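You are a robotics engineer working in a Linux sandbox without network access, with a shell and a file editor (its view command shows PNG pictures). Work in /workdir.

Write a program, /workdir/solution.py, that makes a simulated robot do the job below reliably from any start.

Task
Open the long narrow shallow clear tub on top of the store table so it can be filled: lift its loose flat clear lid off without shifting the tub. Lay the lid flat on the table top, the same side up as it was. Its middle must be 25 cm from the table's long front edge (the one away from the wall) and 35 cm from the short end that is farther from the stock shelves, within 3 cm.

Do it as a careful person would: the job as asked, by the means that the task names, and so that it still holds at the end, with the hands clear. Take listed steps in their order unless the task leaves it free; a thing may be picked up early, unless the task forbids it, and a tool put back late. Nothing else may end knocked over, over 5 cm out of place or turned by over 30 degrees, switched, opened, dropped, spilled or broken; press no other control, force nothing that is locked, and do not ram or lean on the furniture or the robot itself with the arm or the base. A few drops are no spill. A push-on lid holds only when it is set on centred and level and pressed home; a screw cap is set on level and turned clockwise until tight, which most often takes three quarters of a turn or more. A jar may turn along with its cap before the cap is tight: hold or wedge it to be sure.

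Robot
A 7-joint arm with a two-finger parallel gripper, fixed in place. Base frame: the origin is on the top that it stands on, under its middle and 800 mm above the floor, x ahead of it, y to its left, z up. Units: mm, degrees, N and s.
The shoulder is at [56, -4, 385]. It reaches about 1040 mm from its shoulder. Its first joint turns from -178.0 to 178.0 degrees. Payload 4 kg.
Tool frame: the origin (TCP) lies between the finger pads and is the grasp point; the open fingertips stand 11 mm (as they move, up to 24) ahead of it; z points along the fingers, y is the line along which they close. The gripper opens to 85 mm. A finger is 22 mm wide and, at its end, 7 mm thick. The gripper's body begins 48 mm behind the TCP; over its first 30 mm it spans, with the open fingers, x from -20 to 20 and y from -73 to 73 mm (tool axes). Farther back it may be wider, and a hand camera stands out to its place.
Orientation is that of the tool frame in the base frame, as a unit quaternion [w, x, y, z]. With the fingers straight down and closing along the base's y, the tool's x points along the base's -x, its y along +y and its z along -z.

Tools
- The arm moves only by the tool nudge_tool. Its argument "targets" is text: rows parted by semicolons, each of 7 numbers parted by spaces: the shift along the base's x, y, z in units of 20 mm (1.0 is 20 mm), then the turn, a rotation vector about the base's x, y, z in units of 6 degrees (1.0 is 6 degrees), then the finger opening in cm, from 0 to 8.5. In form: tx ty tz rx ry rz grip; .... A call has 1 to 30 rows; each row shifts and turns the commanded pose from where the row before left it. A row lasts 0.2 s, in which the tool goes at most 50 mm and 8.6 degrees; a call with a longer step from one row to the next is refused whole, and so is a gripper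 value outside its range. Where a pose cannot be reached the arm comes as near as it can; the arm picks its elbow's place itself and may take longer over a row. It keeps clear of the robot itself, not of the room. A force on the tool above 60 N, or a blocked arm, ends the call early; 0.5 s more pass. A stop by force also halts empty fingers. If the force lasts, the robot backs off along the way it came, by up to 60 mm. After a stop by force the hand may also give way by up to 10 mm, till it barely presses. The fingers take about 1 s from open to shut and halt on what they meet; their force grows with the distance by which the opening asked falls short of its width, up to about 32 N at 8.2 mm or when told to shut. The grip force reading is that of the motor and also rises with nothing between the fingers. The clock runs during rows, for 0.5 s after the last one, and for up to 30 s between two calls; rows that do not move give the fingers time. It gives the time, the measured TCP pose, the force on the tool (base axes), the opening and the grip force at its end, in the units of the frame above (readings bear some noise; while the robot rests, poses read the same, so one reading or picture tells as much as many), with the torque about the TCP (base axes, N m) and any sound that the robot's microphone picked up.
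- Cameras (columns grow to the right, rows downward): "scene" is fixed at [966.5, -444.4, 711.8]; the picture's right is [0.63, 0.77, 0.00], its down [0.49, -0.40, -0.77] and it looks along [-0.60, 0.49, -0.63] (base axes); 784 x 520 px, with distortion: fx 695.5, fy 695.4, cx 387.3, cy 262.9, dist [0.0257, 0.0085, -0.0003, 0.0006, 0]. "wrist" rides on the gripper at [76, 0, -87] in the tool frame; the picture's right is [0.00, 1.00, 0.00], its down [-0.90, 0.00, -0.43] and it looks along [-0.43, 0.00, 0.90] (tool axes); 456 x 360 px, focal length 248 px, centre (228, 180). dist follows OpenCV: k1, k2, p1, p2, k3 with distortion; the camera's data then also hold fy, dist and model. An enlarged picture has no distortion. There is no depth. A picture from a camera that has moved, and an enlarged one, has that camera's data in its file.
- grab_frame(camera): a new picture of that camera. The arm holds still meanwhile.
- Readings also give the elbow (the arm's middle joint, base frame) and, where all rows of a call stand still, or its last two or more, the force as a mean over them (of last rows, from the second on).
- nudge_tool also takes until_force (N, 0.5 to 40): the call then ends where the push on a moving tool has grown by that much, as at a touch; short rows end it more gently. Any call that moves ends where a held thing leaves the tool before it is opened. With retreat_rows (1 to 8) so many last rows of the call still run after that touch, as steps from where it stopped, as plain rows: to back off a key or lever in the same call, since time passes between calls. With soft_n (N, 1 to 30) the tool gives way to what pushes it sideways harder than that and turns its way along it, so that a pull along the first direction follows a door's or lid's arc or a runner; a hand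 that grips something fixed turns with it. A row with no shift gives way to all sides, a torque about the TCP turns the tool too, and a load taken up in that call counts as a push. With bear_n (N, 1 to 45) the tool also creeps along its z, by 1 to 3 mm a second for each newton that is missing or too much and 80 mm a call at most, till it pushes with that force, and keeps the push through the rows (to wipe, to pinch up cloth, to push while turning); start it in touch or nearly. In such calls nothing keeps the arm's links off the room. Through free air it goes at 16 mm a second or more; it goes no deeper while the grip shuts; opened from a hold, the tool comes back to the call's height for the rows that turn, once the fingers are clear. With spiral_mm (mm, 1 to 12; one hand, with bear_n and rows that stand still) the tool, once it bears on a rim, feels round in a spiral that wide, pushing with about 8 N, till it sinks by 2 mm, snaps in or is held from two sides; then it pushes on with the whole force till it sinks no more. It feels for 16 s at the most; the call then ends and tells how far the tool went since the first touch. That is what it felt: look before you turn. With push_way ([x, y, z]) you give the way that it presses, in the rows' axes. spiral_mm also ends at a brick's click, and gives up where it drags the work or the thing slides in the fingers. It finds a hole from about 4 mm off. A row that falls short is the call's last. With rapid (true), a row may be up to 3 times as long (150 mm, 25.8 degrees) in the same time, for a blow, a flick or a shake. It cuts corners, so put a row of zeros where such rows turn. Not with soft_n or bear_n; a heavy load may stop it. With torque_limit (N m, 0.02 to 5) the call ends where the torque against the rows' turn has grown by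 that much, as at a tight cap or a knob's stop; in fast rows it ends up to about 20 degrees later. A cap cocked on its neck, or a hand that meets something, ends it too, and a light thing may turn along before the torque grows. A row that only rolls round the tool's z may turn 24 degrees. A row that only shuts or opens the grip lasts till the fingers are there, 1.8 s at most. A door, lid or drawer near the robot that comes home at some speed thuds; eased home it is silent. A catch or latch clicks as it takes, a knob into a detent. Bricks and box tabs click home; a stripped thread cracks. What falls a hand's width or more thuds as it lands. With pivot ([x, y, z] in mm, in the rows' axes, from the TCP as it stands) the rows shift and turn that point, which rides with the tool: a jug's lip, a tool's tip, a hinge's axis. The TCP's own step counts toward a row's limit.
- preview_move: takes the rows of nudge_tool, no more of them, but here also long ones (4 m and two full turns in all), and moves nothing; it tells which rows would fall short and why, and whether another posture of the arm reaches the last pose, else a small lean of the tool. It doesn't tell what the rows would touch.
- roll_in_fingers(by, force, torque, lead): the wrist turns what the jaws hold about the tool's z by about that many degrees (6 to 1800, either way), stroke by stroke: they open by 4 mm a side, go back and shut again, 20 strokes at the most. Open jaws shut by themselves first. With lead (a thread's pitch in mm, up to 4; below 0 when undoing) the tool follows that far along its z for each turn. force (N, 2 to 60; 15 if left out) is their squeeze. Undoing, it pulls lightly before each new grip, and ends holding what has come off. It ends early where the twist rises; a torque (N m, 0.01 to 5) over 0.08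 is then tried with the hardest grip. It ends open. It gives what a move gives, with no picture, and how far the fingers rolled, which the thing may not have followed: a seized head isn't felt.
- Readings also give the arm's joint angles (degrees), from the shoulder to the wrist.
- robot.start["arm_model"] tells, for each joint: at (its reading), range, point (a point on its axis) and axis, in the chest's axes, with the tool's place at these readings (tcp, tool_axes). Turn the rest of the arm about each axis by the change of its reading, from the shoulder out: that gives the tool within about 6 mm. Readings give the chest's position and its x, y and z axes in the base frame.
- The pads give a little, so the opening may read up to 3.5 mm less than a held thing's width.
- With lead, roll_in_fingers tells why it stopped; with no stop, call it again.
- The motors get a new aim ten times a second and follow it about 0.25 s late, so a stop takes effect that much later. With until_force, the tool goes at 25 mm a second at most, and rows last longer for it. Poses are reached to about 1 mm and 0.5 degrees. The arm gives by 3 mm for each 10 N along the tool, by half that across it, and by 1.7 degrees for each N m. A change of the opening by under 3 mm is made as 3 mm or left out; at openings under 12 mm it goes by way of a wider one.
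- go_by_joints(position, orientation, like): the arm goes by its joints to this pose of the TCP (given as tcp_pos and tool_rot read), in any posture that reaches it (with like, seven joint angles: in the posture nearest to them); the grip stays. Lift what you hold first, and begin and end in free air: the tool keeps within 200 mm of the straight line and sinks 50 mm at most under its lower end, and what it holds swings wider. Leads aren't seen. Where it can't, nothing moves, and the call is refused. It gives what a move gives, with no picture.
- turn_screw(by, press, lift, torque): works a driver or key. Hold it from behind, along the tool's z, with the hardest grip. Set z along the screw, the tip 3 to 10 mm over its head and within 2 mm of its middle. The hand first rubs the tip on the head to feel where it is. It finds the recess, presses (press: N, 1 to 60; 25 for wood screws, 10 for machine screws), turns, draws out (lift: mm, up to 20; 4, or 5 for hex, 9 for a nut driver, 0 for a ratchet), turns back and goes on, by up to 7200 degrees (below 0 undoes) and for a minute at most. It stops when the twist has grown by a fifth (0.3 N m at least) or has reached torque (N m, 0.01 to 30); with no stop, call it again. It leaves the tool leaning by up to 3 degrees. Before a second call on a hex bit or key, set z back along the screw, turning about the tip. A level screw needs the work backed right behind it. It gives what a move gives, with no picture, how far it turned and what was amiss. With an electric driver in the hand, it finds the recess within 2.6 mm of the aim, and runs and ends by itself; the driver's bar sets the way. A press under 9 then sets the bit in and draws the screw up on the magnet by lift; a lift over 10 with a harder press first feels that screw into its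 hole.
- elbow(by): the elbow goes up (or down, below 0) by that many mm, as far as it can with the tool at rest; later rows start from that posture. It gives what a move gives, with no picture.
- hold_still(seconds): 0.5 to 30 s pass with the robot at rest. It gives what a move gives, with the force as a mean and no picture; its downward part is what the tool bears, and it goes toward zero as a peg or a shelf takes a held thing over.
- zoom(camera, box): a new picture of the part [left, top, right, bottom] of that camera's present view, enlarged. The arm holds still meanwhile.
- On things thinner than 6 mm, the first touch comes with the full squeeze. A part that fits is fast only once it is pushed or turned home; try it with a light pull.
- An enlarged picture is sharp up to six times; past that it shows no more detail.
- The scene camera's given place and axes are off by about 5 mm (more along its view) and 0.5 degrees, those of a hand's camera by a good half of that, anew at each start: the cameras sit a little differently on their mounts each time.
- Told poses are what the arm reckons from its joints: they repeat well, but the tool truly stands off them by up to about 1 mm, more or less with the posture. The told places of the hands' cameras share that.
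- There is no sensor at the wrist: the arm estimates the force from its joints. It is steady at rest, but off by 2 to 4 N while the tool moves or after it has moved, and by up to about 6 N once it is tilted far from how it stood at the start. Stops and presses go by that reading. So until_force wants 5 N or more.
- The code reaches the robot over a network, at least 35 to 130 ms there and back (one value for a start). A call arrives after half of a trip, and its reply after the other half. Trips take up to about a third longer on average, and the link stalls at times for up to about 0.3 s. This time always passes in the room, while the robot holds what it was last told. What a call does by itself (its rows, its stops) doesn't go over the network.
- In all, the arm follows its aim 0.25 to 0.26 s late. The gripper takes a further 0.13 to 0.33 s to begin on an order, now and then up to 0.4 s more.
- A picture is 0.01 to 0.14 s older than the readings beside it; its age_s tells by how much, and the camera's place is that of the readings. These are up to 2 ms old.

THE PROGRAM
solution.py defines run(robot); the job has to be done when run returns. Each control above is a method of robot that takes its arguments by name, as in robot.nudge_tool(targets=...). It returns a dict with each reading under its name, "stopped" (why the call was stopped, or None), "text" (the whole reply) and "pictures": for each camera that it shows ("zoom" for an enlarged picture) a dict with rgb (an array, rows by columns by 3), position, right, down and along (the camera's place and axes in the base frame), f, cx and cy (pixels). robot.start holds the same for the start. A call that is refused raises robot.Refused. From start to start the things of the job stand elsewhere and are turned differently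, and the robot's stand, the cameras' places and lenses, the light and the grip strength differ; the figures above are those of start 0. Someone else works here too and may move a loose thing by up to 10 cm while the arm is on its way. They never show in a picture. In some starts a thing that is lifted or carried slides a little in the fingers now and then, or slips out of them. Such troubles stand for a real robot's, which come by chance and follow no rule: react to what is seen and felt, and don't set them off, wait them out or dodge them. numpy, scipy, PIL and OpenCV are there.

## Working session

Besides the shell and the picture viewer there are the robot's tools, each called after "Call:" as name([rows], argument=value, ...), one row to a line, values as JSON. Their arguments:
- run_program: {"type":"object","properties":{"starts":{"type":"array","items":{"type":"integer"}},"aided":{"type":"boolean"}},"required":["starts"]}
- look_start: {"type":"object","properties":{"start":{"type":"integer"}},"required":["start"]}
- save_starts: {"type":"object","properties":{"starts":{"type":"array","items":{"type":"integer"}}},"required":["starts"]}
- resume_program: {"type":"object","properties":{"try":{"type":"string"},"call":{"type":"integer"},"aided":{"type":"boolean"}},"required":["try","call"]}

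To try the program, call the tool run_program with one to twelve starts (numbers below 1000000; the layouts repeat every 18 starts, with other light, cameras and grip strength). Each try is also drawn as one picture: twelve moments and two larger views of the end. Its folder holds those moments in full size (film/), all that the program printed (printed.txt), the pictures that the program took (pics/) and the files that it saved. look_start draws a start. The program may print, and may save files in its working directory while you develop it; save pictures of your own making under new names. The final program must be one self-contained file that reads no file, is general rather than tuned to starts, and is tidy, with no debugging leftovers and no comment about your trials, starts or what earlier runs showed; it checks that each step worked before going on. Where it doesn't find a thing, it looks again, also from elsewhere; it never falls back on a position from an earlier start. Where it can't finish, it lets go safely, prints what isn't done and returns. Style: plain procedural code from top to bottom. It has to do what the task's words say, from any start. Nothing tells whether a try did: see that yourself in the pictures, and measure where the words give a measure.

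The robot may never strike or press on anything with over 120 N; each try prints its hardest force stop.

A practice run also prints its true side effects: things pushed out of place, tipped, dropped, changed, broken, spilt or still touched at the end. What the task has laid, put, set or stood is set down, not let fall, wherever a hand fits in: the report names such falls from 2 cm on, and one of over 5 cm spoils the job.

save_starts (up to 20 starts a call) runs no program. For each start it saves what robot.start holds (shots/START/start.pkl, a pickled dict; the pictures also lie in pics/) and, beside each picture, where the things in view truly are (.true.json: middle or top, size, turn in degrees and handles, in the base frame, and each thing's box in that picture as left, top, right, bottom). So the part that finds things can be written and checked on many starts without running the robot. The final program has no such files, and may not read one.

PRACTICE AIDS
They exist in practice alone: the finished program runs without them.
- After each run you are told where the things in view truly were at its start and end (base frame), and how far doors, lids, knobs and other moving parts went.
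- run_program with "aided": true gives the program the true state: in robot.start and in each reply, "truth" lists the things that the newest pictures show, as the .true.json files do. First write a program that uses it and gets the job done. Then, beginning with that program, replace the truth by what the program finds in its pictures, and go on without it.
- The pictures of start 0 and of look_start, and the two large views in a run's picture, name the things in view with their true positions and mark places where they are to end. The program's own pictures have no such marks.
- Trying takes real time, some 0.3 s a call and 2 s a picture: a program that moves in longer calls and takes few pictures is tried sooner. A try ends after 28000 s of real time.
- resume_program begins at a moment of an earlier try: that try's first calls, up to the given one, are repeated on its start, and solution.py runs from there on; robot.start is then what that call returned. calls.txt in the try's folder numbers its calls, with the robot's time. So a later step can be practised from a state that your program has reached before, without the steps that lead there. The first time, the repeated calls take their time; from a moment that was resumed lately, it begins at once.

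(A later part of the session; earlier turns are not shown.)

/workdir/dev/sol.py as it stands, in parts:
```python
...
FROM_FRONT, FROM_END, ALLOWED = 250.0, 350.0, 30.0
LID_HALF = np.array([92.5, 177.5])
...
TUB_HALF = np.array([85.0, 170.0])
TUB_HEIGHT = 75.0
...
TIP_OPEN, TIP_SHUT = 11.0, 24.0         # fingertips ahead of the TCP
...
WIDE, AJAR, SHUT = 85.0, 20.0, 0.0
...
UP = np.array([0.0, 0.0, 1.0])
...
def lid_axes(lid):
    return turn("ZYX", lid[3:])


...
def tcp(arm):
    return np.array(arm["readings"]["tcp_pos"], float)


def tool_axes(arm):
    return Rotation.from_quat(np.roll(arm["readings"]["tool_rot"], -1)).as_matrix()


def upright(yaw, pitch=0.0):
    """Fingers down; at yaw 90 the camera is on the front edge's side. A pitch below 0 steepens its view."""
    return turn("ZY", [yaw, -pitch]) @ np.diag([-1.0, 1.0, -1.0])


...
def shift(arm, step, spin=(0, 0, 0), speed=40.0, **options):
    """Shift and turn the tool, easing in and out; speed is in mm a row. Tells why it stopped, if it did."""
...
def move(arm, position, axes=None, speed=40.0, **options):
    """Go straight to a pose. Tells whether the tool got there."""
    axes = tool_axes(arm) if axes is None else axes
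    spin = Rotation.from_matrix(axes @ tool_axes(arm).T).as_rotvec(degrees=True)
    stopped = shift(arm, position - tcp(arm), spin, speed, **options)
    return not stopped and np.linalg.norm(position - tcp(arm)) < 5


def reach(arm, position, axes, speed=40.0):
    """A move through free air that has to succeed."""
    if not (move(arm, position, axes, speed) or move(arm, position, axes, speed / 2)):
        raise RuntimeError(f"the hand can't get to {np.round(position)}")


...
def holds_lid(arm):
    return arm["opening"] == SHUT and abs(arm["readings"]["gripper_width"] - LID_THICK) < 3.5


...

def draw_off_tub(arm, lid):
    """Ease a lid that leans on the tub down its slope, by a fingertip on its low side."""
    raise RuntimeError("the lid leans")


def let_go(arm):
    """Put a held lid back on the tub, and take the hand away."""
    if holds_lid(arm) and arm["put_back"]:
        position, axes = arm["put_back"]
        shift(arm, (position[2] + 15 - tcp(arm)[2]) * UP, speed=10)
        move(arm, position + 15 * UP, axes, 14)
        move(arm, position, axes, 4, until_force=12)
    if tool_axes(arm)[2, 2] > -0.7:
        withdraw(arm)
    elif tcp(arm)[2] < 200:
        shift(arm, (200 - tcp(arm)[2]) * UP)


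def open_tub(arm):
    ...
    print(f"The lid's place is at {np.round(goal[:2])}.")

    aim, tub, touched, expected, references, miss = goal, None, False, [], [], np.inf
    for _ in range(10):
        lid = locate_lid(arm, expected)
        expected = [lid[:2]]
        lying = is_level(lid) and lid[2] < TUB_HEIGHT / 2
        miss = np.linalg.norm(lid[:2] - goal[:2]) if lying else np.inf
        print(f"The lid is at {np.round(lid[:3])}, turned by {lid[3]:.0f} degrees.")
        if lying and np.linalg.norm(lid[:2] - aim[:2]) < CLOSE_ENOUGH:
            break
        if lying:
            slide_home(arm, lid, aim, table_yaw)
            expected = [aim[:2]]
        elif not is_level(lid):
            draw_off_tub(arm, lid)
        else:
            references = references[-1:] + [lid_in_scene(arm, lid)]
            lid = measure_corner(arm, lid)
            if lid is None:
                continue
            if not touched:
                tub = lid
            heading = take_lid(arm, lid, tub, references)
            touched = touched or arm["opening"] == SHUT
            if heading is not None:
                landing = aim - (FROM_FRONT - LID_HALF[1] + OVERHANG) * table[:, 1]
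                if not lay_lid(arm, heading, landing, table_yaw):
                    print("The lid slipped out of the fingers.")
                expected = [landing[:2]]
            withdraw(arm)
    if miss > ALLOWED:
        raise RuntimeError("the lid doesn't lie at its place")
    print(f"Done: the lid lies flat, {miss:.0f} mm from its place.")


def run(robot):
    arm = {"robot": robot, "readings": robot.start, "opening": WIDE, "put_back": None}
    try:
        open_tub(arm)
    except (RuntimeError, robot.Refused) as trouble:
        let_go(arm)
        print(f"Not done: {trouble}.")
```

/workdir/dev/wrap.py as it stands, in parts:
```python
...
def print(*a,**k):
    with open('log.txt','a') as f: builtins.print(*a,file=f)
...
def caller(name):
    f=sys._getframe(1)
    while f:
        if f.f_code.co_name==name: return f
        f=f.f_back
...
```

View /workdir/runs/009_start1016/film.png

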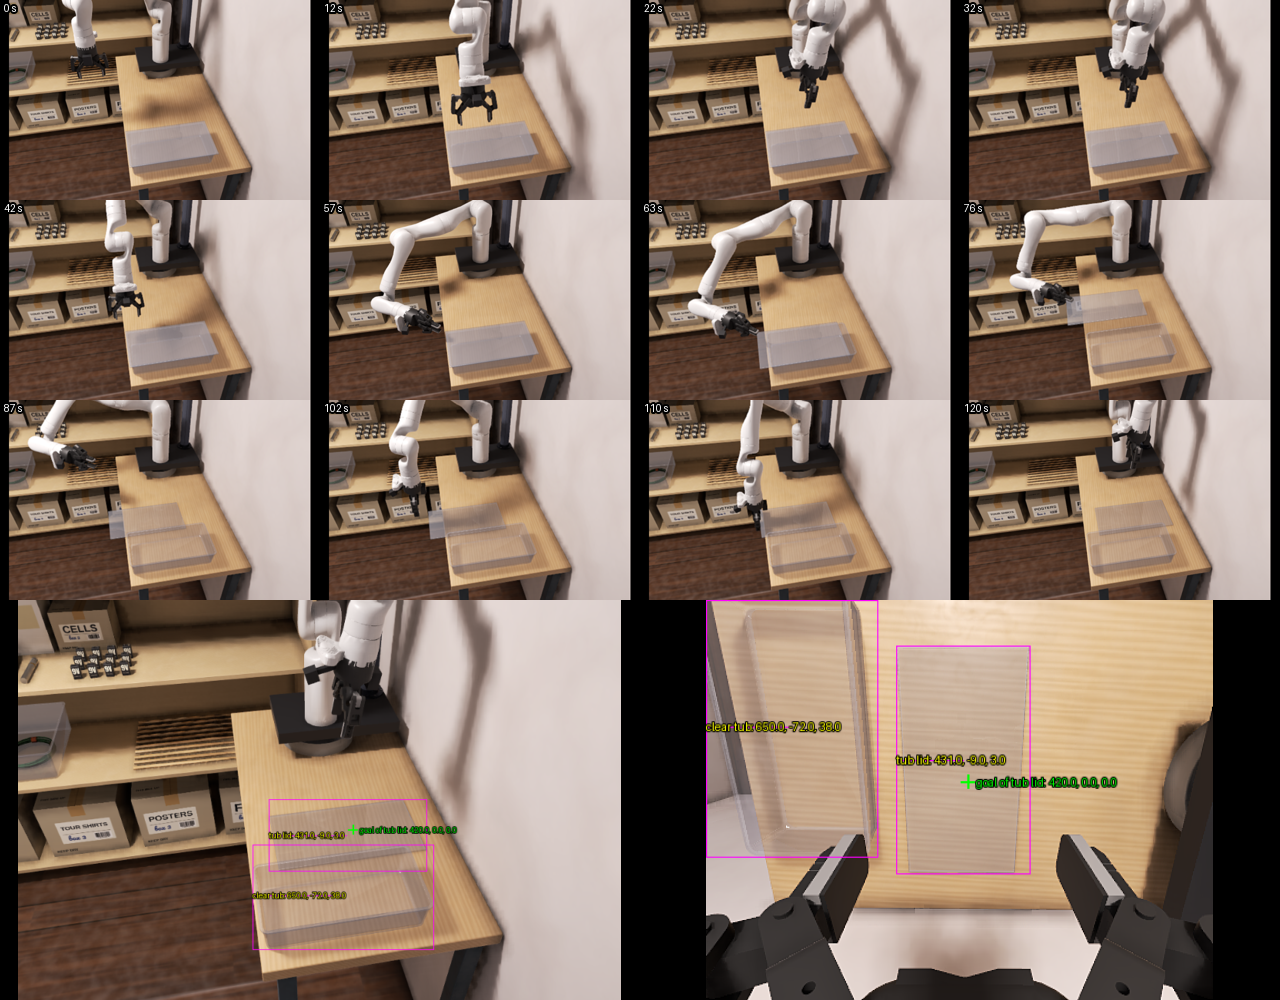

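```bash
cd /workdir/dev && python - <<'EOF'
s=open('sol.py').read()
old=s[s.index('def draw_off_tub'):s.index('def let_go')]
new='''def draw_off_tub(arm, lid):
    """Ease a lid that leans on the tub down its slope, with the shut fingers on its low side."""
    axes = lid_axes(lid)
    away = axes[:, 2] * [1, 1, 0] / np.linalg.norm(axes[:2, 2])
    slope = np.arccos(axes[2, 2])
    downhill = np.cos(slope) * away - np.sin(slope) * UP
    half = np.min(LID_HALF / np.maximum(np.abs(downhill @ axes)[:2], 0.01))
    position = lid[:3] + (half - 30) * downhill + TIP_SHUT * UP
    arm["opening"] = SHUT
    reach(arm, position + 130 * UP, upright(90))
    reach(arm, position + 30 * UP, upright(90), 20)
    move(arm, position - 15 * UP, speed=3, until_force=6)
    shift(arm, (2 * half - min(TUB_HEIGHT / np.tan(slope), 2 * half) + 30) * away, speed=4, bear_n=8)
    shift(arm, 12 * UP, speed=5)
    shift(arm, 130 * UP)


'''
s=s.replace(old,new)
s=s.replace('''    return arm["opening"] == SHUT and abs(''','''    return arm["opening"] == SHUT and abs(''')
s=s.replace('''turned by {lid[3]:.0f} degrees.''','''turned by {round(lid[3])} degrees.''')
s=s.replace('''            if not touched:
                tub = lid
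''','''            if not touched:
                tub = lid
                room = (tub[:3] - goal) @ table[:, 0] - TUB_HALF[0] - LID_HALF[0] - 10
                aim = goal + np.clip(room, -ALLOWED / 2, 0) * table[:, 0]
''')
s=s.replace('''    except (RuntimeError, robot.Refused) as trouble:
        let_go(arm)
        print(f"Not done: {trouble}.")
''','''    except (RuntimeError, ValueError, robot.Refused) as trouble:
        print(f"Not done: the lid isn't at its place, because {trouble}.")
        try:
            let_go(arm)
        except robot.Refused as refusal:
            print(f"The hand could not be taken away: {refusal}")
''')
s=s.replace('raise RuntimeError("the lid doesn\'t lie at its place")','raise RuntimeError("it could not be brought there in ten steps")')
open('sol.py','w').write(s)
EOF
cat > fault_drop.py <<'EOF'

import os
def fault(s,name,k):
    f=caller('lay_lid')
    if f is None or name!='nudge_tool' or s.state.get('dropped'): return None
    if f.f_locals.get('speed')!=14: return None
    frac=FRAC[int(os.getcwd().split('start')[-1].split('/')[0])%len(FRAC)] if 'start' in os.getcwd() else FRAC[int(abs(s.start['tcp_pos'][2]*10))%len(FRAC)]
    rows=k['targets'].split(';')
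    rr=np.array([[float(v) for v in r.split()] for r in rows])
    arm=f.f_locals['arm']
    total=np.linalg.norm((f.f_locals['over']-tcp(arm))[:2]) if 'total' not in s.state else s.state['total']
    s.state['total']=total
    done=s.state.get('done',0)
    cum=done+np.cumsum(np.linalg.norm(rr[:,:2],axis=1))*20
    if cum[-1]<frac*total:
        s.state['done']=cum[-1]; return None
    n=max(1,int(np.argmax(cum>=frac*total)))
    s.state['dropped']=True
    print('INJECT drop at',frac,os.getcwd())
    s.r.nudge_tool(targets=';'.join(rows[:n]))
    z=tool_axes(arm)[:,2]*-1.2
    s.r.nudge_tool(targets='0 0 0 0 0 0 2.0;'+';'.join(['%.2f %.2f 0 0 0 0 2.0'%(z[0],z[1])]*2))
    return s.r.nudge_tool(targets='0 0 0 0 0 0 0')
FRAC=[0.15,0.3,0.45,0.55,0.65,0.9]
EOF
cat sol.py wrap.py fault_drop.py > ../solution.py
```

```text
(no output)
```

Call:
run_program(starts=[0,1,2,3,4,5,8,9,10,13,15,16], aided=true)

```text
start 0: the program ran to its end; ended at 105 s after 45 calls; force stops 0; side effects: none; picture: runs/010_start0/film.png
truly, at the start (base frame, mm): tub lid middle [650.0, 26.0, 78.0], turned 180.0 degrees; store table top [300.0, -52.0, 0.0], turned 0.0 degrees
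truly, at the end (base frame, mm): tub lid middle [429.0, 0.0, 3.0], turned 180.0 degrees; store table top [300.0, -52.0, 0.0], turned 0.0 degrees; clear tub middle [650.0, 26.0, 38.0], turned 180.0 degrees

start 1: the program ran to its end; ended at 110 s after 47 calls; force stops 0; side effects: none; picture: runs/010_start1/film.png
truly, at the start (base frame, mm): tub lid middle [650.0, -75.0, 78.0], turned 180.0 degrees; store table top [300.0, -52.0, 0.0], turned 0.0 degrees; clear tub middle [650.0, -75.0, 38.0], turned 180.0 degrees
truly, at the end (base frame, mm): tub lid middle [424.0, 0.0, 3.0], turned -180.0 degrees; store table top [300.0, -52.0, 0.0], turned 0.0 degrees; clear tub middle [650.0, -75.0, 38.0], turned 180.0 degrees

start 2: the program ran to its end; ended at 119 s after 48 calls; force stops 0; side effects: none; picture: runs/010_start2/film.png
truly, at the start (base frame, mm): tub lid middle [650.0, 5.0, 78.0], turned 180.0 degrees; store table top [300.0, -2.0, 0.0], turned 0.0 degrees; clear tub middle [650.0, 5.0, 38.0], turned 180.0 degrees
truly, at the end (base frame, mm): tub lid middle [429.0, 43.0, 3.0], turned -180.0 degrees; store table top [300.0, -2.0, 0.0], turned 0.0 degrees; clear tub middle [650.0, 5.0, 38.0], turned 180.0 degrees

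start 3: the program ran to its end; ended at 115 s after 47 calls; force stops 0; side effects: none; picture: runs/010_start3/film.png
truly, at the start (base frame, mm): tub lid middle [628.0, 0.0, 78.0], turned 180.0 degrees; store table top [250.0, -52.0, 0.0], turned 0.0 degrees; clear tub middle [628.0, 0.0, 38.0], turned 180.0 degrees
truly, at the end (base frame, mm): tub lid middle [377.0, 0.0, 3.0], turned 180.0 degrees; store table top [250.0, -52.0, 0.0], turned 0.0 degrees; clear tub middle [628.0, 0.0, 38.0], turned 180.0 degrees

start 4: the program ran to its end; ended at 111 s after 47 calls; force stops 0; side effects: none; picture: runs/010_start4/film.png
truly, at the start (base frame, mm): tub lid middle [694.0, 50.0, 78.0], turned 180.0 degrees; store table top [300.0, -2.0, 0.0], turned 0.0 degrees
truly, at the end (base frame, mm): tub lid middle [423.0, 47.0, 3.0], turned 180.0 degrees; store table top [300.0, -2.0, 0.0], turned 0.0 degrees; clear tub middle [694.0, 50.0, 38.0], turned 180.0 degrees

start 5: the program ran to its end; ended at 109 s after 47 calls; force stops 0; side effects: none; picture: runs/010_start5/film.png
truly, at the start (base frame, mm): tub lid middle [650.0, -108.0, 78.0], turned 180.0 degrees; store table top [300.0, -52.0, 0.0], turned 0.0 degrees; clear tub middle [650.0, -108.0, 38.0], turned 180.0 degrees
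truly, at the end (base frame, mm): tub lid middle [424.0, -1.0, 3.0], turned -180.0 degrees; store table top [300.0, -52.0, 0.0], turned 0.0 degrees; clear tub middle [650.0, -108.0, 38.0], turned 180.0 degrees

start 8: the program ran to its end; ended at 109 s after 48 calls; force stops 0; side effects: none; picture: runs/010_start8/film.png
truly, at the start (base frame, mm): tub lid middle [650.0, -72.0, 78.0], turned 180.0 degrees; store table top [300.0, -52.0, 0.0], turned 0.0 degrees; clear tub middle [650.0, -72.0, 38.0], turned 180.0 degrees
truly, at the end (base frame, mm): tub lid middle [424.0, -3.0, 3.0], turned -179.0 degrees; store table top [300.0, -52.0, 0.0], turned 0.0 degrees; clear tub middle [650.0, -72.0, 38.0], turned 180.0 degrees

start 9: the program ran to its end; ended at 105 s after 46 calls; force stops 0; side effects: none; picture: runs/010_start9/film.png
truly, at the start (base frame, mm): tub lid middle [650.0, 34.0, 78.0], turned 180.0 degrees; store table top [300.0, -52.0, 0.0], turned 0.0 degrees; clear tub middle [650.0, 34.0, 38.0], turned 180.0 degrees
truly, at the end (base frame, mm): tub lid middle [426.0, -7.0, 3.0], turned -180.0 degrees; store table top [300.0, -52.0, 0.0], turned 0.0 degrees; clear tub middle [650.0, 34.0, 38.0], turned 180.0 degrees

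start 10: the program ran to its end; ended at 111 s after 49 calls; force stops 0; side effects: none; picture: runs/010_start10/film.png
truly, at the start (base frame, mm): tub lid middle [691.0, 0.0, 78.0], turned 180.0 degrees; store table top [300.0, -52.0, 0.0], turned 0.0 degrees; clear tub middle [691.0, 0.0, 38.0], turned 180.0 degrees
truly, at the end (base frame, mm): tub lid middle [425.0, -2.0, 3.0], turned -179.0 degrees; store table top [300.0, -52.0, 0.0], turned 0.0 degrees; clear tub middle [691.0, 0.0, 38.0], turned 180.0 degrees

start 13: the program ran to its end; ended at 130 s after 51 calls; force stops 0; side effects: none; picture: runs/010_start13/film.png
truly, at the start (base frame, mm): tub lid middle [650.0, 171.0, 78.0], turned 180.0 degrees; store table top [300.0, 48.0, 0.0], turned 0.0 degrees; clear tub middle [650.0, 171.0, 38.0], turned 180.0 degrees
truly, at the end (base frame, mm): tub lid middle [421.0, 95.0, 3.0], turned 180.0 degrees; store table top [300.0, 48.0, 0.0], turned 0.0 degrees; clear tub middle [650.0, 171.0, 38.0], turned 180.0 degrees

start 15: the program ran to its end; ended at 123 s after 49 calls; force stops 0; side effects: none; picture: runs/010_start15/film.png
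truly, at the start (base frame, mm): tub lid middle [711.0, 100.0, 78.0], turned 180.0 degrees; store table top [300.0, 48.0, 0.0], turned 0.0 degrees; clear tub middle [711.0, 100.0, 38.0], turned 180.0 degrees
truly, at the end (base frame, mm): tub lid middle [423.0, 92.0, 3.0], turned 180.0 degrees; store table top [300.0, 48.0, 0.0], turned 0.0 degrees; clear tub middle [711.0, 100.0, 38.0], turned 180.0 degrees

start 16: the program ran to its end; ended at 110 s after 49 calls; force stops 0; side effects: none; picture: runs/010_start16/film.png
truly, at the start (base frame, mm): tub lid middle [650.0, 105.0, 78.0], turned 180.0 degrees; store table top [300.0, -2.0, 0.0], turned 0.0 degrees; clear tub middle [650.0, 105.0, 38.0], turned 180.0 degrees
truly, at the end (base frame, mm): tub lid middle [421.0, 45.0, 3.0], turned 180.0 degrees; store table top [300.0, -2.0, 0.0], turned 0.0 degrees; clear tub middle [650.0, 105.0, 38.0], turned 180.0 degrees
```

```bash
cd /workdir && for d in runs/010_*; do echo == $d; grep -v '^  #' $d/log.txt; done 2>&1 | head -100; grep lay_lid runs/010_start0/log.txt
```

```text
== runs/010_start0
The lid's place is at [422.   0.].
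The lid is at [647.  28.  83.], turned by 0 degrees.
INJECT drop at 0.15 /workdir/runs/010_start0
The lid is at [ 432. -123.    9.], turned by -2 degrees.
The lid is at [426.   1.  10.], turned by 0 degrees.
Done: the lid lies flat, 5 mm from its place.
== runs/010_start1
The lid's place is at [423.   0.].
The lid is at [651. -72.  74.], turned by 0 degrees.
INJECT drop at 0.3 /workdir/runs/010_start1
The lid is at [ 430. -131.    1.], turned by -2 degrees.
The lid is at [425.   1.   1.], turned by 0 degrees.
Done: the lid lies flat, 2 mm from its place.
== runs/010_start10
The lid's place is at [426.  -2.].
The lid is at [695.   1.  80.], turned by 0 degrees.
INJECT drop at 0.65 /workdir/runs/010_start10
The lid is at [ 436. -137.    5.], turned by -1 degrees.
The lid is at [429.  -3.   6.], turned by 1 degrees.
Done: the lid lies flat, 3 mm from its place.
== runs/010_start13
The lid's place is at [422.  96.].
The lid is at [650. 171.  75.], turned by 0 degrees.
INJECT drop at 0.3 /workdir/runs/010_start13
The lid is at [428. -37.   2.], turned by -3 degrees.
The lid is at [420.  95.   2.], turned by 0 degrees.
Done: the lid lies flat, 2 mm from its place.
== runs/010_start15
The lid's place is at [425.  93.].
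The lid is at [713.  97.  80.], turned by 0 degrees.
INJECT drop at 0.55 /workdir/runs/010_start15
The lid is at [430. -48.   5.], turned by -2 degrees.
The lid is at [424.  89.   5.], turned by 0 degrees.
Done: the lid lies flat, 4 mm from its place.
== runs/010_start16
The lid's place is at [422.  45.].
The lid is at [650. 103.  77.], turned by 0 degrees.
INJECT drop at 0.65 /workdir/runs/010_start16
The lid is at [426. -94.   4.], turned by -2 degrees.
The lid is at [422.  42.   4.], turned by 0 degrees.
Done: the lid lies flat, 3 mm from its place.
== runs/010_start2
The lid's place is at [427.  42.].
The lid is at [654.  -0.  83.], turned by 0 degrees.
INJECT drop at 0.45 /workdir/runs/010_start2
The lid is at [439. -98.   9.], turned by -2 degrees.
The lid is at [432.  37.   8.], turned by 0 degrees.
Done: the lid lies flat, 7 mm from its place.
== runs/010_start3
The lid's place is at [377.   0.].
The lid is at [633.   3.  74.], turned by 0 degrees.
INJECT drop at 0.55 /workdir/runs/010_start3
The lid is at [ 387. -136.   -1.], turned by -3 degrees.
The lid is at [381.   1.  -1.], turned by 0 degrees.
Done: the lid lies flat, 4 mm from its place.
== runs/010_start4
The lid's place is at [422.  48.].
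The lid is at [696.  50.  78.], turned by 0 degrees.
INJECT drop at 0.65 /workdir/runs/010_start4
The lid is at [429. -87.   3.], turned by -2 degrees.
The lid is at [424.  46.   3.], turned by 0 degrees.
Done: the lid lies flat, 2 mm from its place.
== runs/010_start5
The lid's place is at [424.  -2.].
The lid is at [ 652. -109.   82.], turned by 0 degrees.
INJECT drop at 0.9 /workdir/runs/010_start5
The lid is at [ 431. -130.    8.], turned by -1 degrees.
The lid is at [426.  -2.   8.], turned by 1 degrees.
Done: the lid lies flat, 2 mm from its place.
== runs/010_start8
The lid's place is at [425.  -3.].
The lid is at [653. -72.  82.], turned by 0 degrees.
INJECT drop at 0.45 /workdir/runs/010_start8
The lid is at [ 435. -139.    8.], turned by -2 degrees.
The lid is at [426.  -3.   8.], turned by 1 degrees.
Done: the lid lies flat, 2 mm from its place.
== runs/010_start9
The lid's place is at [425.  -8.].
The lid is at [649.  28.  86.], turned by 0 degrees.
INJECT drop at 0.55 /workdir/runs/010_start9
The lid is at [ 432. -148.   13.], turned by -3 degrees.
The lid is at [424. -14.  13.], turned by 0 degrees.
Done: the lid lies flat, 7 mm from its place.
  #25 nudge_tool lay_lid lid ([650.0, -10.0, 92.0], 180.0, 0) tub ([650.0, 26.0], 180.0) t 53 p [569.4, -174.4, 93.0] F [-2.7, -2.0, -3.9] w 6.0 J [-68, 93, -27, 73, -52, 73, 64] 
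  #26 nudge_tool lay_lid lid ([602.0, -54.0, 91.0], 178.0, 1) tub ([650.0, 26.0], 180.0) t 57 p [508.8, -227.1, 92.8] F [-0.8, 1.0, -2.1] w 6.0 J [-75, 92, -24, 70, -48, 81, 62] 
  #27 nudge_tool lay_lid lid ([434.0, -125.0, 92.0], 178.0, 1) tub ([650.0, 26.0], 180.0) t 62 p [341.1, -298.3, 93.4] F [-1.5, -0.5, -0.4] w 6.0 J [-90, 91, -16, 66, -37, 96, 64] 
  #28 nudge_tool lay_lid lid ([436.0, -125.0, 26.0], 177.0, 0) tub ([650.0, 26.0], 180.0) t 65 p [342.0, -298.2, 25.7] F [-3.2, 0.5, -2.3] w 6.0 J [-89, 101, -16, 56, -36, 98, 64] 
  #29 nudge_tool lay_lid lid ([434.0, -124.0, 3.0], 178.0, 0) tub ([650.0, 26.0], 180.0) t 68 p [341.9, -297.8, 3.3] F [-0.9, -1.9, 1.0] w 6.0 J [-88, 104, -15, 51, -36, 99, 63] 
```

```bash
cd /workdir/dev && python - <<'EOF'
s=open('fault_drop.py').read()
s=s.replace("""s.r.nudge_tool(targets='0 0 0 0 0 0 2.0;'+';'.join(['%.2f %.2f 0 0 0 0 2.0'%(z[0],z[1])]*2))""","""s.r.nudge_tool(targets='0 0 0 0 0 0 8.0;0 0 0 0 0 0 8.0;0 0 0 0 0 0 8.0;0 0 0 0 0 0 8.0;'+';'.join(['%.2f %.2f 0 0 0 0 8.0'%(z[0],z[1])]*2))""")
s=s.replace("""    return s.r.nudge_tool(targets='0 0 0 0 0 0 0')""","""    s.r.nudge_tool(targets='%.2f %.2f 0 0 0 0 8.0'%(z[0],z[1]))
    return s.r.nudge_tool(targets='0 0 0 0 0 0 0')""")
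open('fault_drop.py','w').write(s)
EOF
cat sol.py wrap.py fault_drop.py > ../solution.py
```

```text
(no output)
```

Call:
run_program(starts=[0,1,2,3,4,5,8,9,10,13,15,16], aided=true)

```text
start 0: the program ran to its end; ended at 160 s after 68 calls; force stops 0; side effects: none; picture: runs/011_start0/film.png
truly, at the start (base frame, mm): tub lid middle [650.0, 26.0, 78.0], turned 180.0 degrees; store table top [300.0, -52.0, 0.0], turned 0.0 degrees
truly, at the end (base frame, mm): tub lid middle [424.0, 1.0, 3.0], turned 180.0 degrees; store table top [300.0, -52.0, 0.0], turned 0.0 degrees; clear tub middle [650.0, 26.0, 38.0], turned 180.0 degrees

start 1: the program ran to its end; ended at 162 s after 70 calls; force stops 0; side effects: none; picture: runs/011_start1/film.png
truly, at the start (base frame, mm): tub lid middle [650.0, -75.0, 78.0], turned 180.0 degrees; store table top [300.0, -52.0, 0.0], turned 0.0 degrees; clear tub middle [650.0, -75.0, 38.0], turned 180.0 degrees
truly, at the end (base frame, mm): tub lid middle [422.0, 1.0, 3.0], turned -180.0 degrees; store table top [300.0, -52.0, 0.0], turned 0.0 degrees; clear tub middle [650.0, -75.0, 38.0], turned 180.0 degrees

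start 2: the program ran to its end; ended at 148 s after 60 calls; force stops 0; side effects: none; picture: runs/011_start2/film.png
truly, at the start (base frame, mm): tub lid middle [650.0, 5.0, 78.0], turned 180.0 degrees; store table top [300.0, -2.0, 0.0], turned 0.0 degrees; clear tub middle [650.0, 5.0, 38.0], turned 180.0 degrees
truly, at the end (base frame, mm): tub lid middle [425.0, 46.0, 3.0], turned -178.0 degrees; store table top [300.0, -2.0, 0.0], turned 0.0 degrees; clear tub middle [651.0, 5.0, 38.0], turned -180.0 degrees

start 3: the program ran to its end; ended at 116 s after 47 calls; force stops 0; side effects: none; picture: runs/011_start3/film.png
truly, at the start (base frame, mm): tub lid middle [628.0, 0.0, 78.0], turned 180.0 degrees; store table top [250.0, -52.0, 0.0], turned 0.0 degrees; clear tub middle [628.0, 0.0, 38.0], turned 180.0 degrees
truly, at the end (base frame, mm): tub lid middle [373.0, 0.0, 3.0], turned 180.0 degrees; store table top [250.0, -52.0, 0.0], turned 0.0 degrees; clear tub middle [628.0, 0.0, 38.0], turned -180.0 degrees

start 4: the program ran to its end; ended at 112 s after 48 calls; force stops 0; side effects: none; picture: runs/011_start4/film.png
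truly, at the start (base frame, mm): tub lid middle [694.0, 50.0, 78.0], turned 180.0 degrees; store table top [300.0, -2.0, 0.0], turned 0.0 degrees
truly, at the end (base frame, mm): tub lid middle [423.0, 48.0, 3.0], turned 180.0 degrees; store table top [300.0, -2.0, 0.0], turned 0.0 degrees; clear tub middle [694.0, 50.0, 38.0], turned 180.0 degrees

start 5: the program ran to its end; ended at 114 s after 49 calls; force stops 0; side effects: none; picture: runs/011_start5/film.png
truly, at the start (base frame, mm): tub lid middle [650.0, -108.0, 78.0], turned 180.0 degrees; store table top [300.0, -52.0, 0.0], turned 0.0 degrees; clear tub middle [650.0, -108.0, 38.0], turned 180.0 degrees
truly, at the end (base frame, mm): tub lid middle [421.0, -2.0, 3.0], turned -179.0 degrees; store table top [300.0, -52.0, 0.0], turned 0.0 degrees; clear tub middle [650.0, -108.0, 38.0], turned 180.0 degrees

start 8: the program ran to its end; ended at 112 s after 50 calls; force stops 0; side effects: none; picture: runs/011_start8/film.png
truly, at the start (base frame, mm): tub lid middle [650.0, -72.0, 78.0], turned 180.0 degrees; store table top [300.0, -52.0, 0.0], turned 0.0 degrees; clear tub middle [650.0, -72.0, 38.0], turned 180.0 degrees
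truly, at the end (base frame, mm): tub lid middle [422.0, -4.0, 3.0], turned -179.0 degrees; store table top [300.0, -52.0, 0.0], turned 0.0 degrees; clear tub middle [651.0, -72.0, 38.0], turned -180.0 degrees

start 9: the program ran to its end; ended at 105 s after 46 calls; force stops 0; side effects: none; picture: runs/011_start9/film.png
truly, at the start (base frame, mm): tub lid middle [650.0, 34.0, 78.0], turned 180.0 degrees; store table top [300.0, -52.0, 0.0], turned 0.0 degrees; clear tub middle [650.0, 34.0, 38.0], turned 180.0 degrees
truly, at the end (base frame, mm): tub lid middle [427.0, -3.0, 3.0], turned -179.0 degrees; store table top [300.0, -52.0, 0.0], turned 0.0 degrees; clear tub middle [651.0, 34.0, 38.0], turned -180.0 degrees

start 10: the program ran to its end; ended at 111 s after 50 calls; force stops 0; side effects: none; picture: runs/011_start10/film.png
truly, at the start (base frame, mm): tub lid middle [691.0, 0.0, 78.0], turned 180.0 degrees; store table top [300.0, -52.0, 0.0], turned 0.0 degrees; clear tub middle [691.0, 0.0, 38.0], turned 180.0 degrees
truly, at the end (base frame, mm): tub lid middle [426.0, -2.0, 3.0], turned -180.0 degrees; store table top [300.0, -52.0, 0.0], turned 0.0 degrees; clear tub middle [691.0, 0.0, 38.0], turned 180.0 degrees

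start 13: the program ran to its end; ended at 181 s after 71 calls; force stops 0; side effects: none; picture: runs/011_start13/film.png
truly, at the start (base frame, mm): tub lid middle [650.0, 171.0, 78.0], turned 180.0 degrees; store table top [300.0, 48.0, 0.0], turned 0.0 degrees; clear tub middle [650.0, 171.0, 38.0], turned 180.0 degrees
truly, at the end (base frame, mm): tub lid middle [420.0, 95.0, 3.0], turned 180.0 degrees; store table top [300.0, 48.0, 0.0], turned 0.0 degrees; clear tub middle [650.0, 171.0, 38.0], turned 180.0 degrees

start 15: the program ran to its end; ended at 126 s after 50 calls; force stops 0; side effects: none; picture: runs/011_start15/film.png
truly, at the start (base frame, mm): tub lid middle [711.0, 100.0, 78.0], turned 180.0 degrees; store table top [300.0, 48.0, 0.0], turned 0.0 degrees; clear tub middle [711.0, 100.0, 38.0], turned 180.0 degrees
truly, at the end (base frame, mm): tub lid middle [423.0, 92.0, 3.0], turned 180.0 degrees; store table top [300.0, 48.0, 0.0], turned 0.0 degrees; clear tub middle [711.0, 100.0, 38.0], turned 180.0 degrees

start 16: the program ran to its end; ended at 110 s after 49 calls; force stops 0; side effects: none; picture: runs/011_start16/film.png
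truly, at the start (base frame, mm): tub lid middle [650.0, 105.0, 78.0], turned 180.0 degrees; store table top [300.0, -2.0, 0.0], turned 0.0 degrees; clear tub middle [650.0, 105.0, 38.0], turned 180.0 degrees
truly, at the end (base frame, mm): tub lid middle [422.0, 45.0, 3.0], turned -180.0 degrees; store table top [300.0, -2.0, 0.0], turned 0.0 degrees; clear tub middle [650.0, 105.0, 38.0], turned 180.0 degrees
```

```bash
cd /workdir && for d in runs/011_*; do echo == $d; grep -v '^  #' $d/log.txt | cut -c1-100; done 2>&1 | head -150
```

```text
== runs/011_start0
The lid's place is at [421.   0.].
The lid is at [647.  28.  83.], turned by 0 degrees.
INJECT drop at 0.15 /workdir/runs/011_start0
The lid slipped out of the fingers.
The lid is at [618. -23.  83.], turned by 0 degrees.
The lid is at [ 419. -131.    9.], turned by 0 degrees.
The lid is at [421.   2.  10.], turned by 0 degrees.
Done: the lid lies flat, 2 mm from its place.
== runs/011_start1
The lid's place is at [422.   0.].
The lid is at [651. -73.  75.], turned by 0 degrees.
INJECT drop at 0.3 /workdir/runs/011_start1
The lid slipped out of the fingers.
The lid is at [ 589. -116.   75.], turned by 0 degrees.
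The lid is at [ 421. -131.    1.], turned by 1 degrees.
The lid is at [422.   2.   2.], turned by 0 degrees.
Done: the lid lies flat, 2 mm from its place.
== runs/011_start10
The lid's place is at [426.  -2.].
The lid is at [696.   1.  80.], turned by 0 degrees.
INJECT drop at 0.65 /workdir/runs/011_start10
The lid is at [ 434. -136.    5.], turned by -1 degrees.
The lid is at [430.  -2.   6.], turned by 1 degrees.
Done: the lid lies flat, 4 mm from its place.
== runs/011_start13
The lid's place is at [420.  95.].
The lid is at [650. 171.  75.], turned by 0 degrees.
INJECT drop at 0.3 /workdir/runs/011_start13
The lid slipped out of the fingers.
The lid is at [585.  89.  75.], turned by 0 degrees.
The lid is at [418. -39.   2.], turned by 0 degrees.
The lid is at [420.  95.   2.], turned by 0 degrees.
Done: the lid lies flat, 0 mm from its place.
== runs/011_start15
The lid's place is at [425.  93.].
The lid is at [713.  97.  80.], turned by 0 degrees.
INJECT drop at 0.55 /workdir/runs/011_start15
The lid is at [423. -41.   5.], turned by 0 degrees.
The lid is at [424.  89.   5.], turned by 0 degrees.
Done: the lid lies flat, 5 mm from its place.
== runs/011_start16
The lid's place is at [422.  45.].
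The lid is at [651. 103.  77.], turned by 0 degrees.
INJECT drop at 0.65 /workdir/runs/011_start16
The lid is at [420. -86.   4.], turned by 1 degrees.
The lid is at [423.  42.   4.], turned by 0 degrees.
Done: the lid lies flat, 3 mm from its place.
== runs/011_start2
The lid's place is at [427.  42.].
The lid is at [653.   1.  82.], turned by 0 degrees.
INJECT drop at 0.45 /workdir/runs/011_start2
The lid is at [377. -61.   9.], turned by 13 degrees.
The lid is at [428.  40.   8.], turned by 3 degrees.
Done: the lid lies flat, 2 mm from its place.
== runs/011_start3
The lid's place is at [377.   0.].
The lid is at [633.   3.  73.], turned by 0 degrees.
INJECT drop at 0.55 /workdir/runs/011_start3
The lid is at [ 374. -125.   -1.], turned by 1 degrees.
The lid is at [378.   1.  -1.], turned by 0 degrees.
Done: the lid lies flat, 1 mm from its place.
== runs/011_start4
The lid's place is at [422.  48.].
The lid is at [696.  49.  78.], turned by 0 degrees.
INJECT drop at 0.65 /workdir/runs/011_start4
The lid is at [430. -84.   3.], turned by -2 degrees.
The lid is at [424.  46.   3.], turned by 0 degrees.
Done: the lid lies flat, 2 mm from its place.
== runs/011_start5
The lid's place is at [423.  -2.].
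The lid is at [ 653. -109.   83.], turned by 0 degrees.
INJECT drop at 0.9 /workdir/runs/011_start5
The lid is at [ 436. -136.    8.], turned by -3 degrees.
The lid is at [423.  -2.   8.], turned by 1 degrees.
Done: the lid lies flat, 0 mm from its place.
== runs/011_start8
The lid's place is at [425.  -3.].
The lid is at [653. -72.  81.], turned by 0 degrees.
INJECT drop at 0.45 /workdir/runs/011_start8
The lid is at [ 381. -112.    7.], turned by 10 degrees.
The lid is at [425.  -4.   8.], turned by 2 degrees.
Done: the lid lies flat, 1 mm from its place.
== runs/011_start9
The lid's place is at [425.  -8.].
The lid is at [649.  28.  86.], turned by 0 degrees.
INJECT drop at 0.55 /workdir/runs/011_start9
The lid is at [ 404. -126.   13.], turned by 6 degrees.
The lid is at [426. -10.  13.], turned by 1 degrees.
Done: the lid lies flat, 2 mm from its place.
```

```bash
cd /workdir && for s in 2 15 9; do echo == $s; grep -E 'lay_lid|INJECT|withdraw' runs/011_start$s/log.txt | cut -c1-220; done; sed -n 26,36p runs/011_start2/calls.txt | cut -c1-300
```

```text
== 2
  #37 nudge_tool lay_lid lid ([651.0, -31.0, 93.0], 180.0, 0) tub ([650.0, 5.0], 180.0) t 93 p [568.5, -195.6, 93.9] F [3.0, 4.6, 6.8] w 6.0 J [-69, 94, -28, 68, -50, 76, 60] 
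INJECT drop at 0.45 /workdir/runs/011_start2
  #38 nudge_tool lay_lid lid ([452.0, -77.0, 91.0], -167.0, 1) tub ([651.0, 5.0], -180.0) t 101 p [425.4, -277.4, 93.9] F [3.7, 4.3, 7.9] w 6.0 J [-82, 92, -20, 66, -42, 90, 61] 
  #39 nudge_tool lay_lid lid ([375.0, -56.0, 94.0], -168.0, 0) tub ([651.0, 5.0], -180.0) t 104 p [347.1, -256.4, 94.0] F [3.1, 4.2, 8.3] w 6.0 J [-90, 90, -16, 76, -37, 90, 68] 
  #40 nudge_tool lay_lid lid ([376.0, -55.0, 24.0], -168.0, 0) tub ([651.0, 5.0], -180.0) t 107 p [348.2, -256.1, 25.2] F [4.2, 3.8, 8.3] w 6.0 J [-88, 99, -16, 66, -36, 91, 68] 
  #41 nudge_tool lay_lid lid ([375.0, -55.0, 3.0], -168.0, 0) tub ([651.0, 5.0], -180.0) t 109 p [347.5, -255.3, 3.6] F [3.9, 4.1, 8.3] w 6.0 J [-88, 102, -15, 62, -36, 92, 69] 
  #42 nudge_tool set_fingers<withdraw lid ([375.0, -55.0, 3.0], -168.0, 0) tub ([651.0, 5.0], -180.0) t 110 p [347.5, -255.4, 3.7] F [3.9, 4.4, 8.7] w 24.9 J [-88, 102, -15, 62, -36, 92, 69] 
  #43 nudge_tool withdraw lid ([375.0, -55.0, 3.0], -168.0, 0) tub ([651.0, 5.0], -180.0) t 112 p [301.9, -309.0, 3.7] F [3.5, 4.4, 8.7] w 24.9 J [-91, 105, -14, 49, -34, 103, 65] 
  #44 nudge_tool withdraw lid ([375.0, -55.0, 3.0], -168.0, 0) tub ([651.0, 5.0], -180.0) t 115 p [302.0, -309.1, 279.7] F [3.5, 4.8, 7.3] w 24.9 J [-96, 69, -18, 81, -39, 102, 58] 
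== 15
  #27 nudge_tool lay_lid lid ([711.0, 64.0, 93.0], -180.0, 0) tub ([711.0, 100.0], 180.0) t 66 p [632.2, -100.1, 93.4] F [-2.1, -0.9, -2.6] w 5.9 J [-59, 94, -30, 76, -60, 66, 68] 
  #28 nudge_tool lay_lid lid ([566.0, 12.0, 94.0], 180.0, 0) tub ([711.0, 100.0], 180.0) t 71 p [487.4, -152.0, 93.3] F [0.6, 0.1, -0.9] w 5.9 J [-74, 90, -21, 86, -52, 73, 75] 
INJECT drop at 0.55 /workdir/runs/011_start15
  #29 nudge_tool lay_lid lid ([509.0, -42.0, 91.0], -180.0, 1) tub ([711.0, 100.0], 180.0) t 78 p [430.9, -210.2, 93.3] F [-0.2, -0.4, 0.3] w 5.9 J [-80, 89, -17, 81, -47, 82, 72] 
  #30 nudge_tool lay_lid lid ([422.0, -37.0, 93.0], -180.0, 0) tub ([711.0, 100.0], 180.0) t 80 p [344.0, -204.5, 93.0] F [-1.7, 0.0, -0.5] w 5.9 J [-88, 88, -13, 87, -41, 84, 77] 
  #31 nudge_tool lay_lid lid ([420.0, -35.0, 26.0], -179.0, 0) tub ([711.0, 100.0], 180.0) t 83 p [342.8, -203.8, 25.3] F [-1.4, -0.9, 1.3] w 5.9 J [-87, 97, -12, 77, -39, 85, 77] 
  #32 nudge_tool lay_lid lid ([422.0, -37.0, 4.0], -180.0, 0) tub ([711.0, 100.0], 180.0) t 86 p [343.3, -204.7, 3.3] F [0.2, -0.4, 0.0] w 5.9 J [-87, 100, -11, 74, -39, 86, 77] 
  #33 nudge_tool set_fingers<withdraw lid ([422.0, -37.0, 3.0], -180.0, 0) tub ([711.0, 100.0], 180.0) t 87 p [343.4, -204.9, 3.4] F [0.2, -0.2, -0.3] w 24.8 J [-87, 100, -12, 73, -39, 86, 77] 
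  #34 nudge_tool withdraw lid ([422.0, -37.0, 3.0], -180.0, 0) tub ([711.0, 100.0], 180.0) t 89 p [297.4, -258.3, 2.9] F [-2.0, -0.3, -0.6] w 24.8 J [-91, 101, -9, 63, -36, 96, 73] 
  #35 nudge_tool withdraw lid ([422.0, -37.0, 3.0], -180.0, 0) tub ([711.0, 100.0], 180.0) t 92 p [298.0, -258.3, 280.5] F [-1.2, -1.4, -2.8] w 24.8 J [-94, 65, -13, 93, -41, 98, 66] 
== 9
  #25 nudge_tool lay_lid lid ([650.0, -1.0, 92.0], -180.0, 0) tub ([650.0, 34.0], 180.0) t 51 p [568.5, -167.4, 92.9] F [2.0, -2.5, -2.6] w 6.0 J [-69, 93, -28, 74, -52, 72, 64] 
INJECT drop at 0.55 /workdir/runs/011_start9
  #26 nudge_tool lay_lid lid ([472.0, -105.0, 91.0], -174.0, 1) tub ([651.0, 34.0], -180.0) t 61 p [410.3, -291.3, 93.0] F [3.5, -0.4, 0.3] w 6.0 J [-84, 92, -19, 65, -41, 92, 60] 
  #27 nudge_tool lay_lid lid ([406.0, -120.0, 93.0], -174.0, 0) tub ([651.0, 34.0], -180.0) t 63 p [344.6, -306.1, 93.5] F [3.2, -1.6, -0.5] w 6.0 J [-89, 92, -17, 64, -37, 97, 62] 
  #28 nudge_tool lay_lid lid ([406.0, -119.0, 24.0], -174.0, 0) tub ([651.0, 34.0], -180.0) t 66 p [344.8, -305.3, 24.4] F [3.1, -4.1, -0.4] w 6.0 J [-88, 102, -16, 53, -36, 99, 62] 
  #29 nudge_tool lay_lid lid ([405.0, -119.0, 3.0], -174.0, 0) tub ([651.0, 34.0], -180.0) t 68 p [344.6, -305.7, 3.1] F [3.5, -2.6, -1.0] w 6.0 J [-87, 105, -16, 48, -36, 101, 62] 
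  #30 nudge_tool set_fingers<withdraw lid ([405.0, -119.0, 3.0], -174.0, 0) tub ([651.0, 34.0], -180.0) t 70 p [344.7, -305.6, 4.1] F [3.0, -2.0, -1.8] w 24.8 J [-88, 105, -16, 48, -36, 101, 62] 
  #31 nudge_tool withdraw lid ([405.0, -119.0, 3.0], -174.0, 0) tub ([651.0, 34.0], -180.0) t 72 p [299.2, -359.6, 3.4] F [4.3, -1.3, -0.2] w 24.8 J [-90, 110, -15, 29, -36, 114, 55] 
  #32 nudge_tool withdraw lid ([405.0, -119.0, 3.0], -174.0, 0) tub ([651.0, 34.0], -180.0) t 75 p [299.7, -359.3, 280.1] F [4.4, -1.6, -1.1] w 24.8 J [-96, 73, -21, 68, -39, 108, 50] 
26 70.5 s zoom
27 76.0 s go_by_joints
28 78.0 s nudge_tool
29 79.7 s nudge_tool
30 79.8 s grab_frame
31 82.3 s nudge_tool
32 83.7 s nudge_tool
33 86.4 s nudge_tool
34 87.8 s nudge_tool
35 89.7 s nudge_tool
36 91.1 s nudge_tool
```

```bash
cd /workdir && cut -c1-175 runs/011_start2/log.txt | head -34
```

```text
  #0 start  lid ([650.0, 5.0, 78.0], 180.0, 0) tub ([650.0, 5.0], 180.0) t 0 p [543.5, -3.7, 256.1] F [0.0, 0.0, 0.0] w 85.2 J [-33, 45, -57, 90, 41, 67, 146] 
  #1 nudge_tool  lid ([650.0, 5.0, 78.0], 180.0, 0) tub ([650.0, 5.0], 180.0) t 2 p [479.7, -150.3, 380.4] F [0.9, 0.5, 0.0] w 85.2 J [-60, 37, -72, 85, 35, 83, 167] 
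  #2 go_by_joints change_posture lid ([650.0, 5.0, 78.0], 180.0, 0) tub ([650.0, 5.0], 180.0) t 15 p [560.2, -143.7, 381.1] F [-0.4, -0.5, -0.8] w 85.2 J [-1, 28, 9, 75, 10, 7
  #3 nudge_tool aim_camera<measure_table lid ([650.0, 5.0, 78.0], 180.0, 0) tub ([650.0, 5.0], 180.0) t 16 p [559.5, -144.6, 381.2] F [1.0, 0.0, -0.4] w 85.2 J [-1, 28, 10, 75
  #4 grab_frame take_picture<measure_table lid ([650.0, 5.0, 78.0], 180.0, 0) tub ([650.0, 5.0], 180.0)
  #5 nudge_tool aim_camera<measure_table lid ([650.0, 5.0, 78.0], 180.0, 0) tub ([650.0, 5.0], 180.0) t 20 p [738.7, -150.1, 312.8] F [0.0, 1.6, 1.7] w 85.2 J [-23, 45, -18, 6
  #6 grab_frame take_picture<measure_table lid ([650.0, 5.0, 78.0], 180.0, 0) tub ([650.0, 5.0], 180.0)
The lid's place is at [427.  42.].
  #7 nudge_tool aim_camera<look_over lid ([650.0, 5.0, 78.0], 180.0, 0) tub ([650.0, 5.0], 180.0) t 25 p [559.9, -130.4, 331.3] F [0.1, -0.3, -0.4] w 85.2 J [-2, 30, 9, 80, 5,
  #8 grab_frame take_picture<look_over lid ([650.0, 5.0, 78.0], 180.0, 0) tub ([650.0, 5.0], 180.0)
  #9 nudge_tool aim_camera<look_over lid ([650.0, 5.0, 78.0], 180.0, 0) tub ([650.0, 5.0], 180.0) t 30 p [640.2, 20.3, 330.8] F [0.0, 1.0, 1.2] w 85.2 J [11, 41, 9, 60, 3, 79,
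  #10 grab_frame take_picture<look_over lid ([650.0, 5.0, 78.0], 180.0, 0) tub ([650.0, 5.0], 180.0)
  #11 nudge_tool aim_camera<look_over lid ([650.0, 5.0, 78.0], 180.0, 0) tub ([650.0, 5.0], 180.0) t 35 p [419.5, 19.4, 330.8] F [-0.1, 0.3, 0.5] w 85.2 J [19, 13, 10, 107, 8,
  #12 grab_frame take_picture<look_over lid ([650.0, 5.0, 78.0], 180.0, 0) tub ([650.0, 5.0], 180.0)
  #13 nudge_tool aim_camera<look_over lid ([650.0, 5.0, 78.0], 180.0, 0) tub ([650.0, 5.0], 180.0) t 40 p [421.2, -220.7, 331.5] F [-0.1, 0.6, -0.3] w 85.2 J [-9, 17, 20, 102,
  #14 grab_frame take_picture<look_over lid ([650.0, 5.0, 78.0], 180.0, 0) tub ([650.0, 5.0], 180.0)
  #15 nudge_tool aim_camera<look_over lid ([650.0, 5.0, 78.0], 180.0, 0) tub ([650.0, 5.0], 180.0) t 45 p [369.5, -337.1, 330.6] F [0.0, 0.9, 0.8] w 85.2 J [-27, 19, 20, 98, 0
  #16 grab_frame take_picture<look_over lid ([650.0, 5.0, 78.0], 180.0, 0) tub ([650.0, 5.0], 180.0)
  #17 nudge_tool aim_camera<look_over lid ([650.0, 5.0, 78.0], 180.0, 0) tub ([650.0, 5.0], 180.0) t 50 p [640.3, -220.4, 331.5] F [0.7, 0.2, 0.1] w 85.2 J [-8, 44, 18, 55, -3
  #18 grab_frame take_picture<look_over lid ([650.0, 5.0, 78.0], 180.0, 0) tub ([650.0, 5.0], 180.0)
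  #19 nudge_tool aim_camera<look_over lid ([650.0, 5.0, 78.0], 180.0, 0) tub ([650.0, 5.0], 180.0) t 56 p [656.8, -22.5, 331.1] F [0.0, 0.1, -1.0] w 85.2 J [11, 43, 18, 57, -2
  #20 grab_frame take_picture<look_over lid ([650.0, 5.0, 78.0], 180.0, 0) tub ([650.0, 5.0], 180.0)
The lid is at [653.   1.  82.], turned by 0 degrees.
  #21 grab_frame take_picture<lid_in_scene lid ([650.0, 5.0, 78.0], 180.0, 0) tub ([650.0, 5.0], 180.0)
  #22 nudge_tool aim_camera<measure_corner lid ([650.0, 5.0, 78.0], 180.0, 0) tub ([650.0, 5.0], 180.0) t 62 p [585.6, -101.0, 147.1] F [-0.5, -0.7, 0.4] w 85.2 J [9, 47, 19, 
  #23 zoom take_picture<measure_corner lid ([650.0, 5.0, 78.0], 180.0, 0) tub ([650.0, 5.0], 180.0)
  #24 nudge_tool aim_camera<measure_corner lid ([650.0, 5.0, 78.0], 180.0, 0) tub ([650.0, 5.0], 180.0) t 66 p [535.1, -152.1, 147.2] F [0.2, 1.2, 1.4] w 85.2 J [-36, 40, -21,
  #25 nudge_tool aim_camera<measure_corner lid ([650.0, 5.0, 78.0], 180.0, 0) tub ([650.0, 5.0], 180.0) t 70 p [586.5, -202.4, 147.0] F [-0.1, 0.4, 0.4] w 85.2 J [-52, 68, -58
  #26 zoom take_picture<measure_corner lid ([650.0, 5.0, 78.0], 180.0, 0) tub ([650.0, 5.0], 180.0)
  #27 go_by_joints change_posture<take_lid lid ([650.0, 5.0, 78.0], 180.0, 0) tub ([650.0, 5.0], 180.0) t 76 p [512.8, -226.5, 278.2] F [3.4, 4.8, 8.6] w 85.2 J [-78, 71, -30,
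  #28 nudge_tool take_lid lid ([650.0, 5.0, 78.0], 180.0, 0) tub ([650.0, 5.0], 180.0) t 78 p [512.5, -226.2, 108.6] F [3.5, 4.5, 9.5] w 19.5 J [-75, 91, -25, 71, -47, 80, 60]
  #29 nudge_tool take_lid lid ([650.0, 5.0, 78.0], 180.0, 0) tub ([650.0, 5.0], 180.0) t 80 p [524.9, -210.8, 78.6] F [4.4, 4.6, 8.4] w 19.5 J [-73, 95, -25, 69, -47, 78, 62] 
  #30 grab_frame take_picture<lid_in_scene lid ([650.0, 5.0, 78.0], 180.0, 0) tub ([650.0, 5.0], 180.0)
  #31 nudge_tool take_lid lid ([650.0, 5.0, 78.0], 180.0, 0) tub ([650.0, 5.0], 180.0) t 82 p [546.0, -186.1, 78.0] F [3.0, 4.2, 8.4] w 19.5 J [-71, 95, -27, 71, -49, 75, 63] 
```

```bash
cd /workdir/dev && python - <<'EOF'
s=open('fault_drop.py').read()
a=s.index("    s.r.nudge_tool(targets='0 0 0 0 0 0 8.0;")
b=s.index("    return s.r.nudge_tool(targets='0 0 0 0 0 0 0')")
s=s[:a]+'''    x=np.cross(UP,tool_axes(arm)[:,2])*1.3
    s.r.nudge_tool(targets=';'.join(['0 0 0 0 0 0 8.5']*3+['%.2f %.2f 0.2 %.2f %.2f 0 8.5'%(z[0]*.5,z[1]*.5,x[0],x[1])]*4+['0 0 0 0 0 0 8.5']*3))
    s.r.nudge_tool(targets=';'.join(['%.2f %.2f 0 0 0 0 8.5'%(z[0],z[1])]*2+['0 0 0 %.2f %.2f 0 8.5'%(-x[0],-x[1])]*4))
'''+s[b:]
s=s.replace("FRAC=[0.15,0.3,0.45,0.55,0.65,0.9]","FRAC=[0.4,0.5,0.45,0.55,0.65,0.9]")
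open('fault_drop.py','w').write(s)
EOF
cat sol.py wrap.py fault_drop.py > ../solution.py
```

```text
(no output)
```

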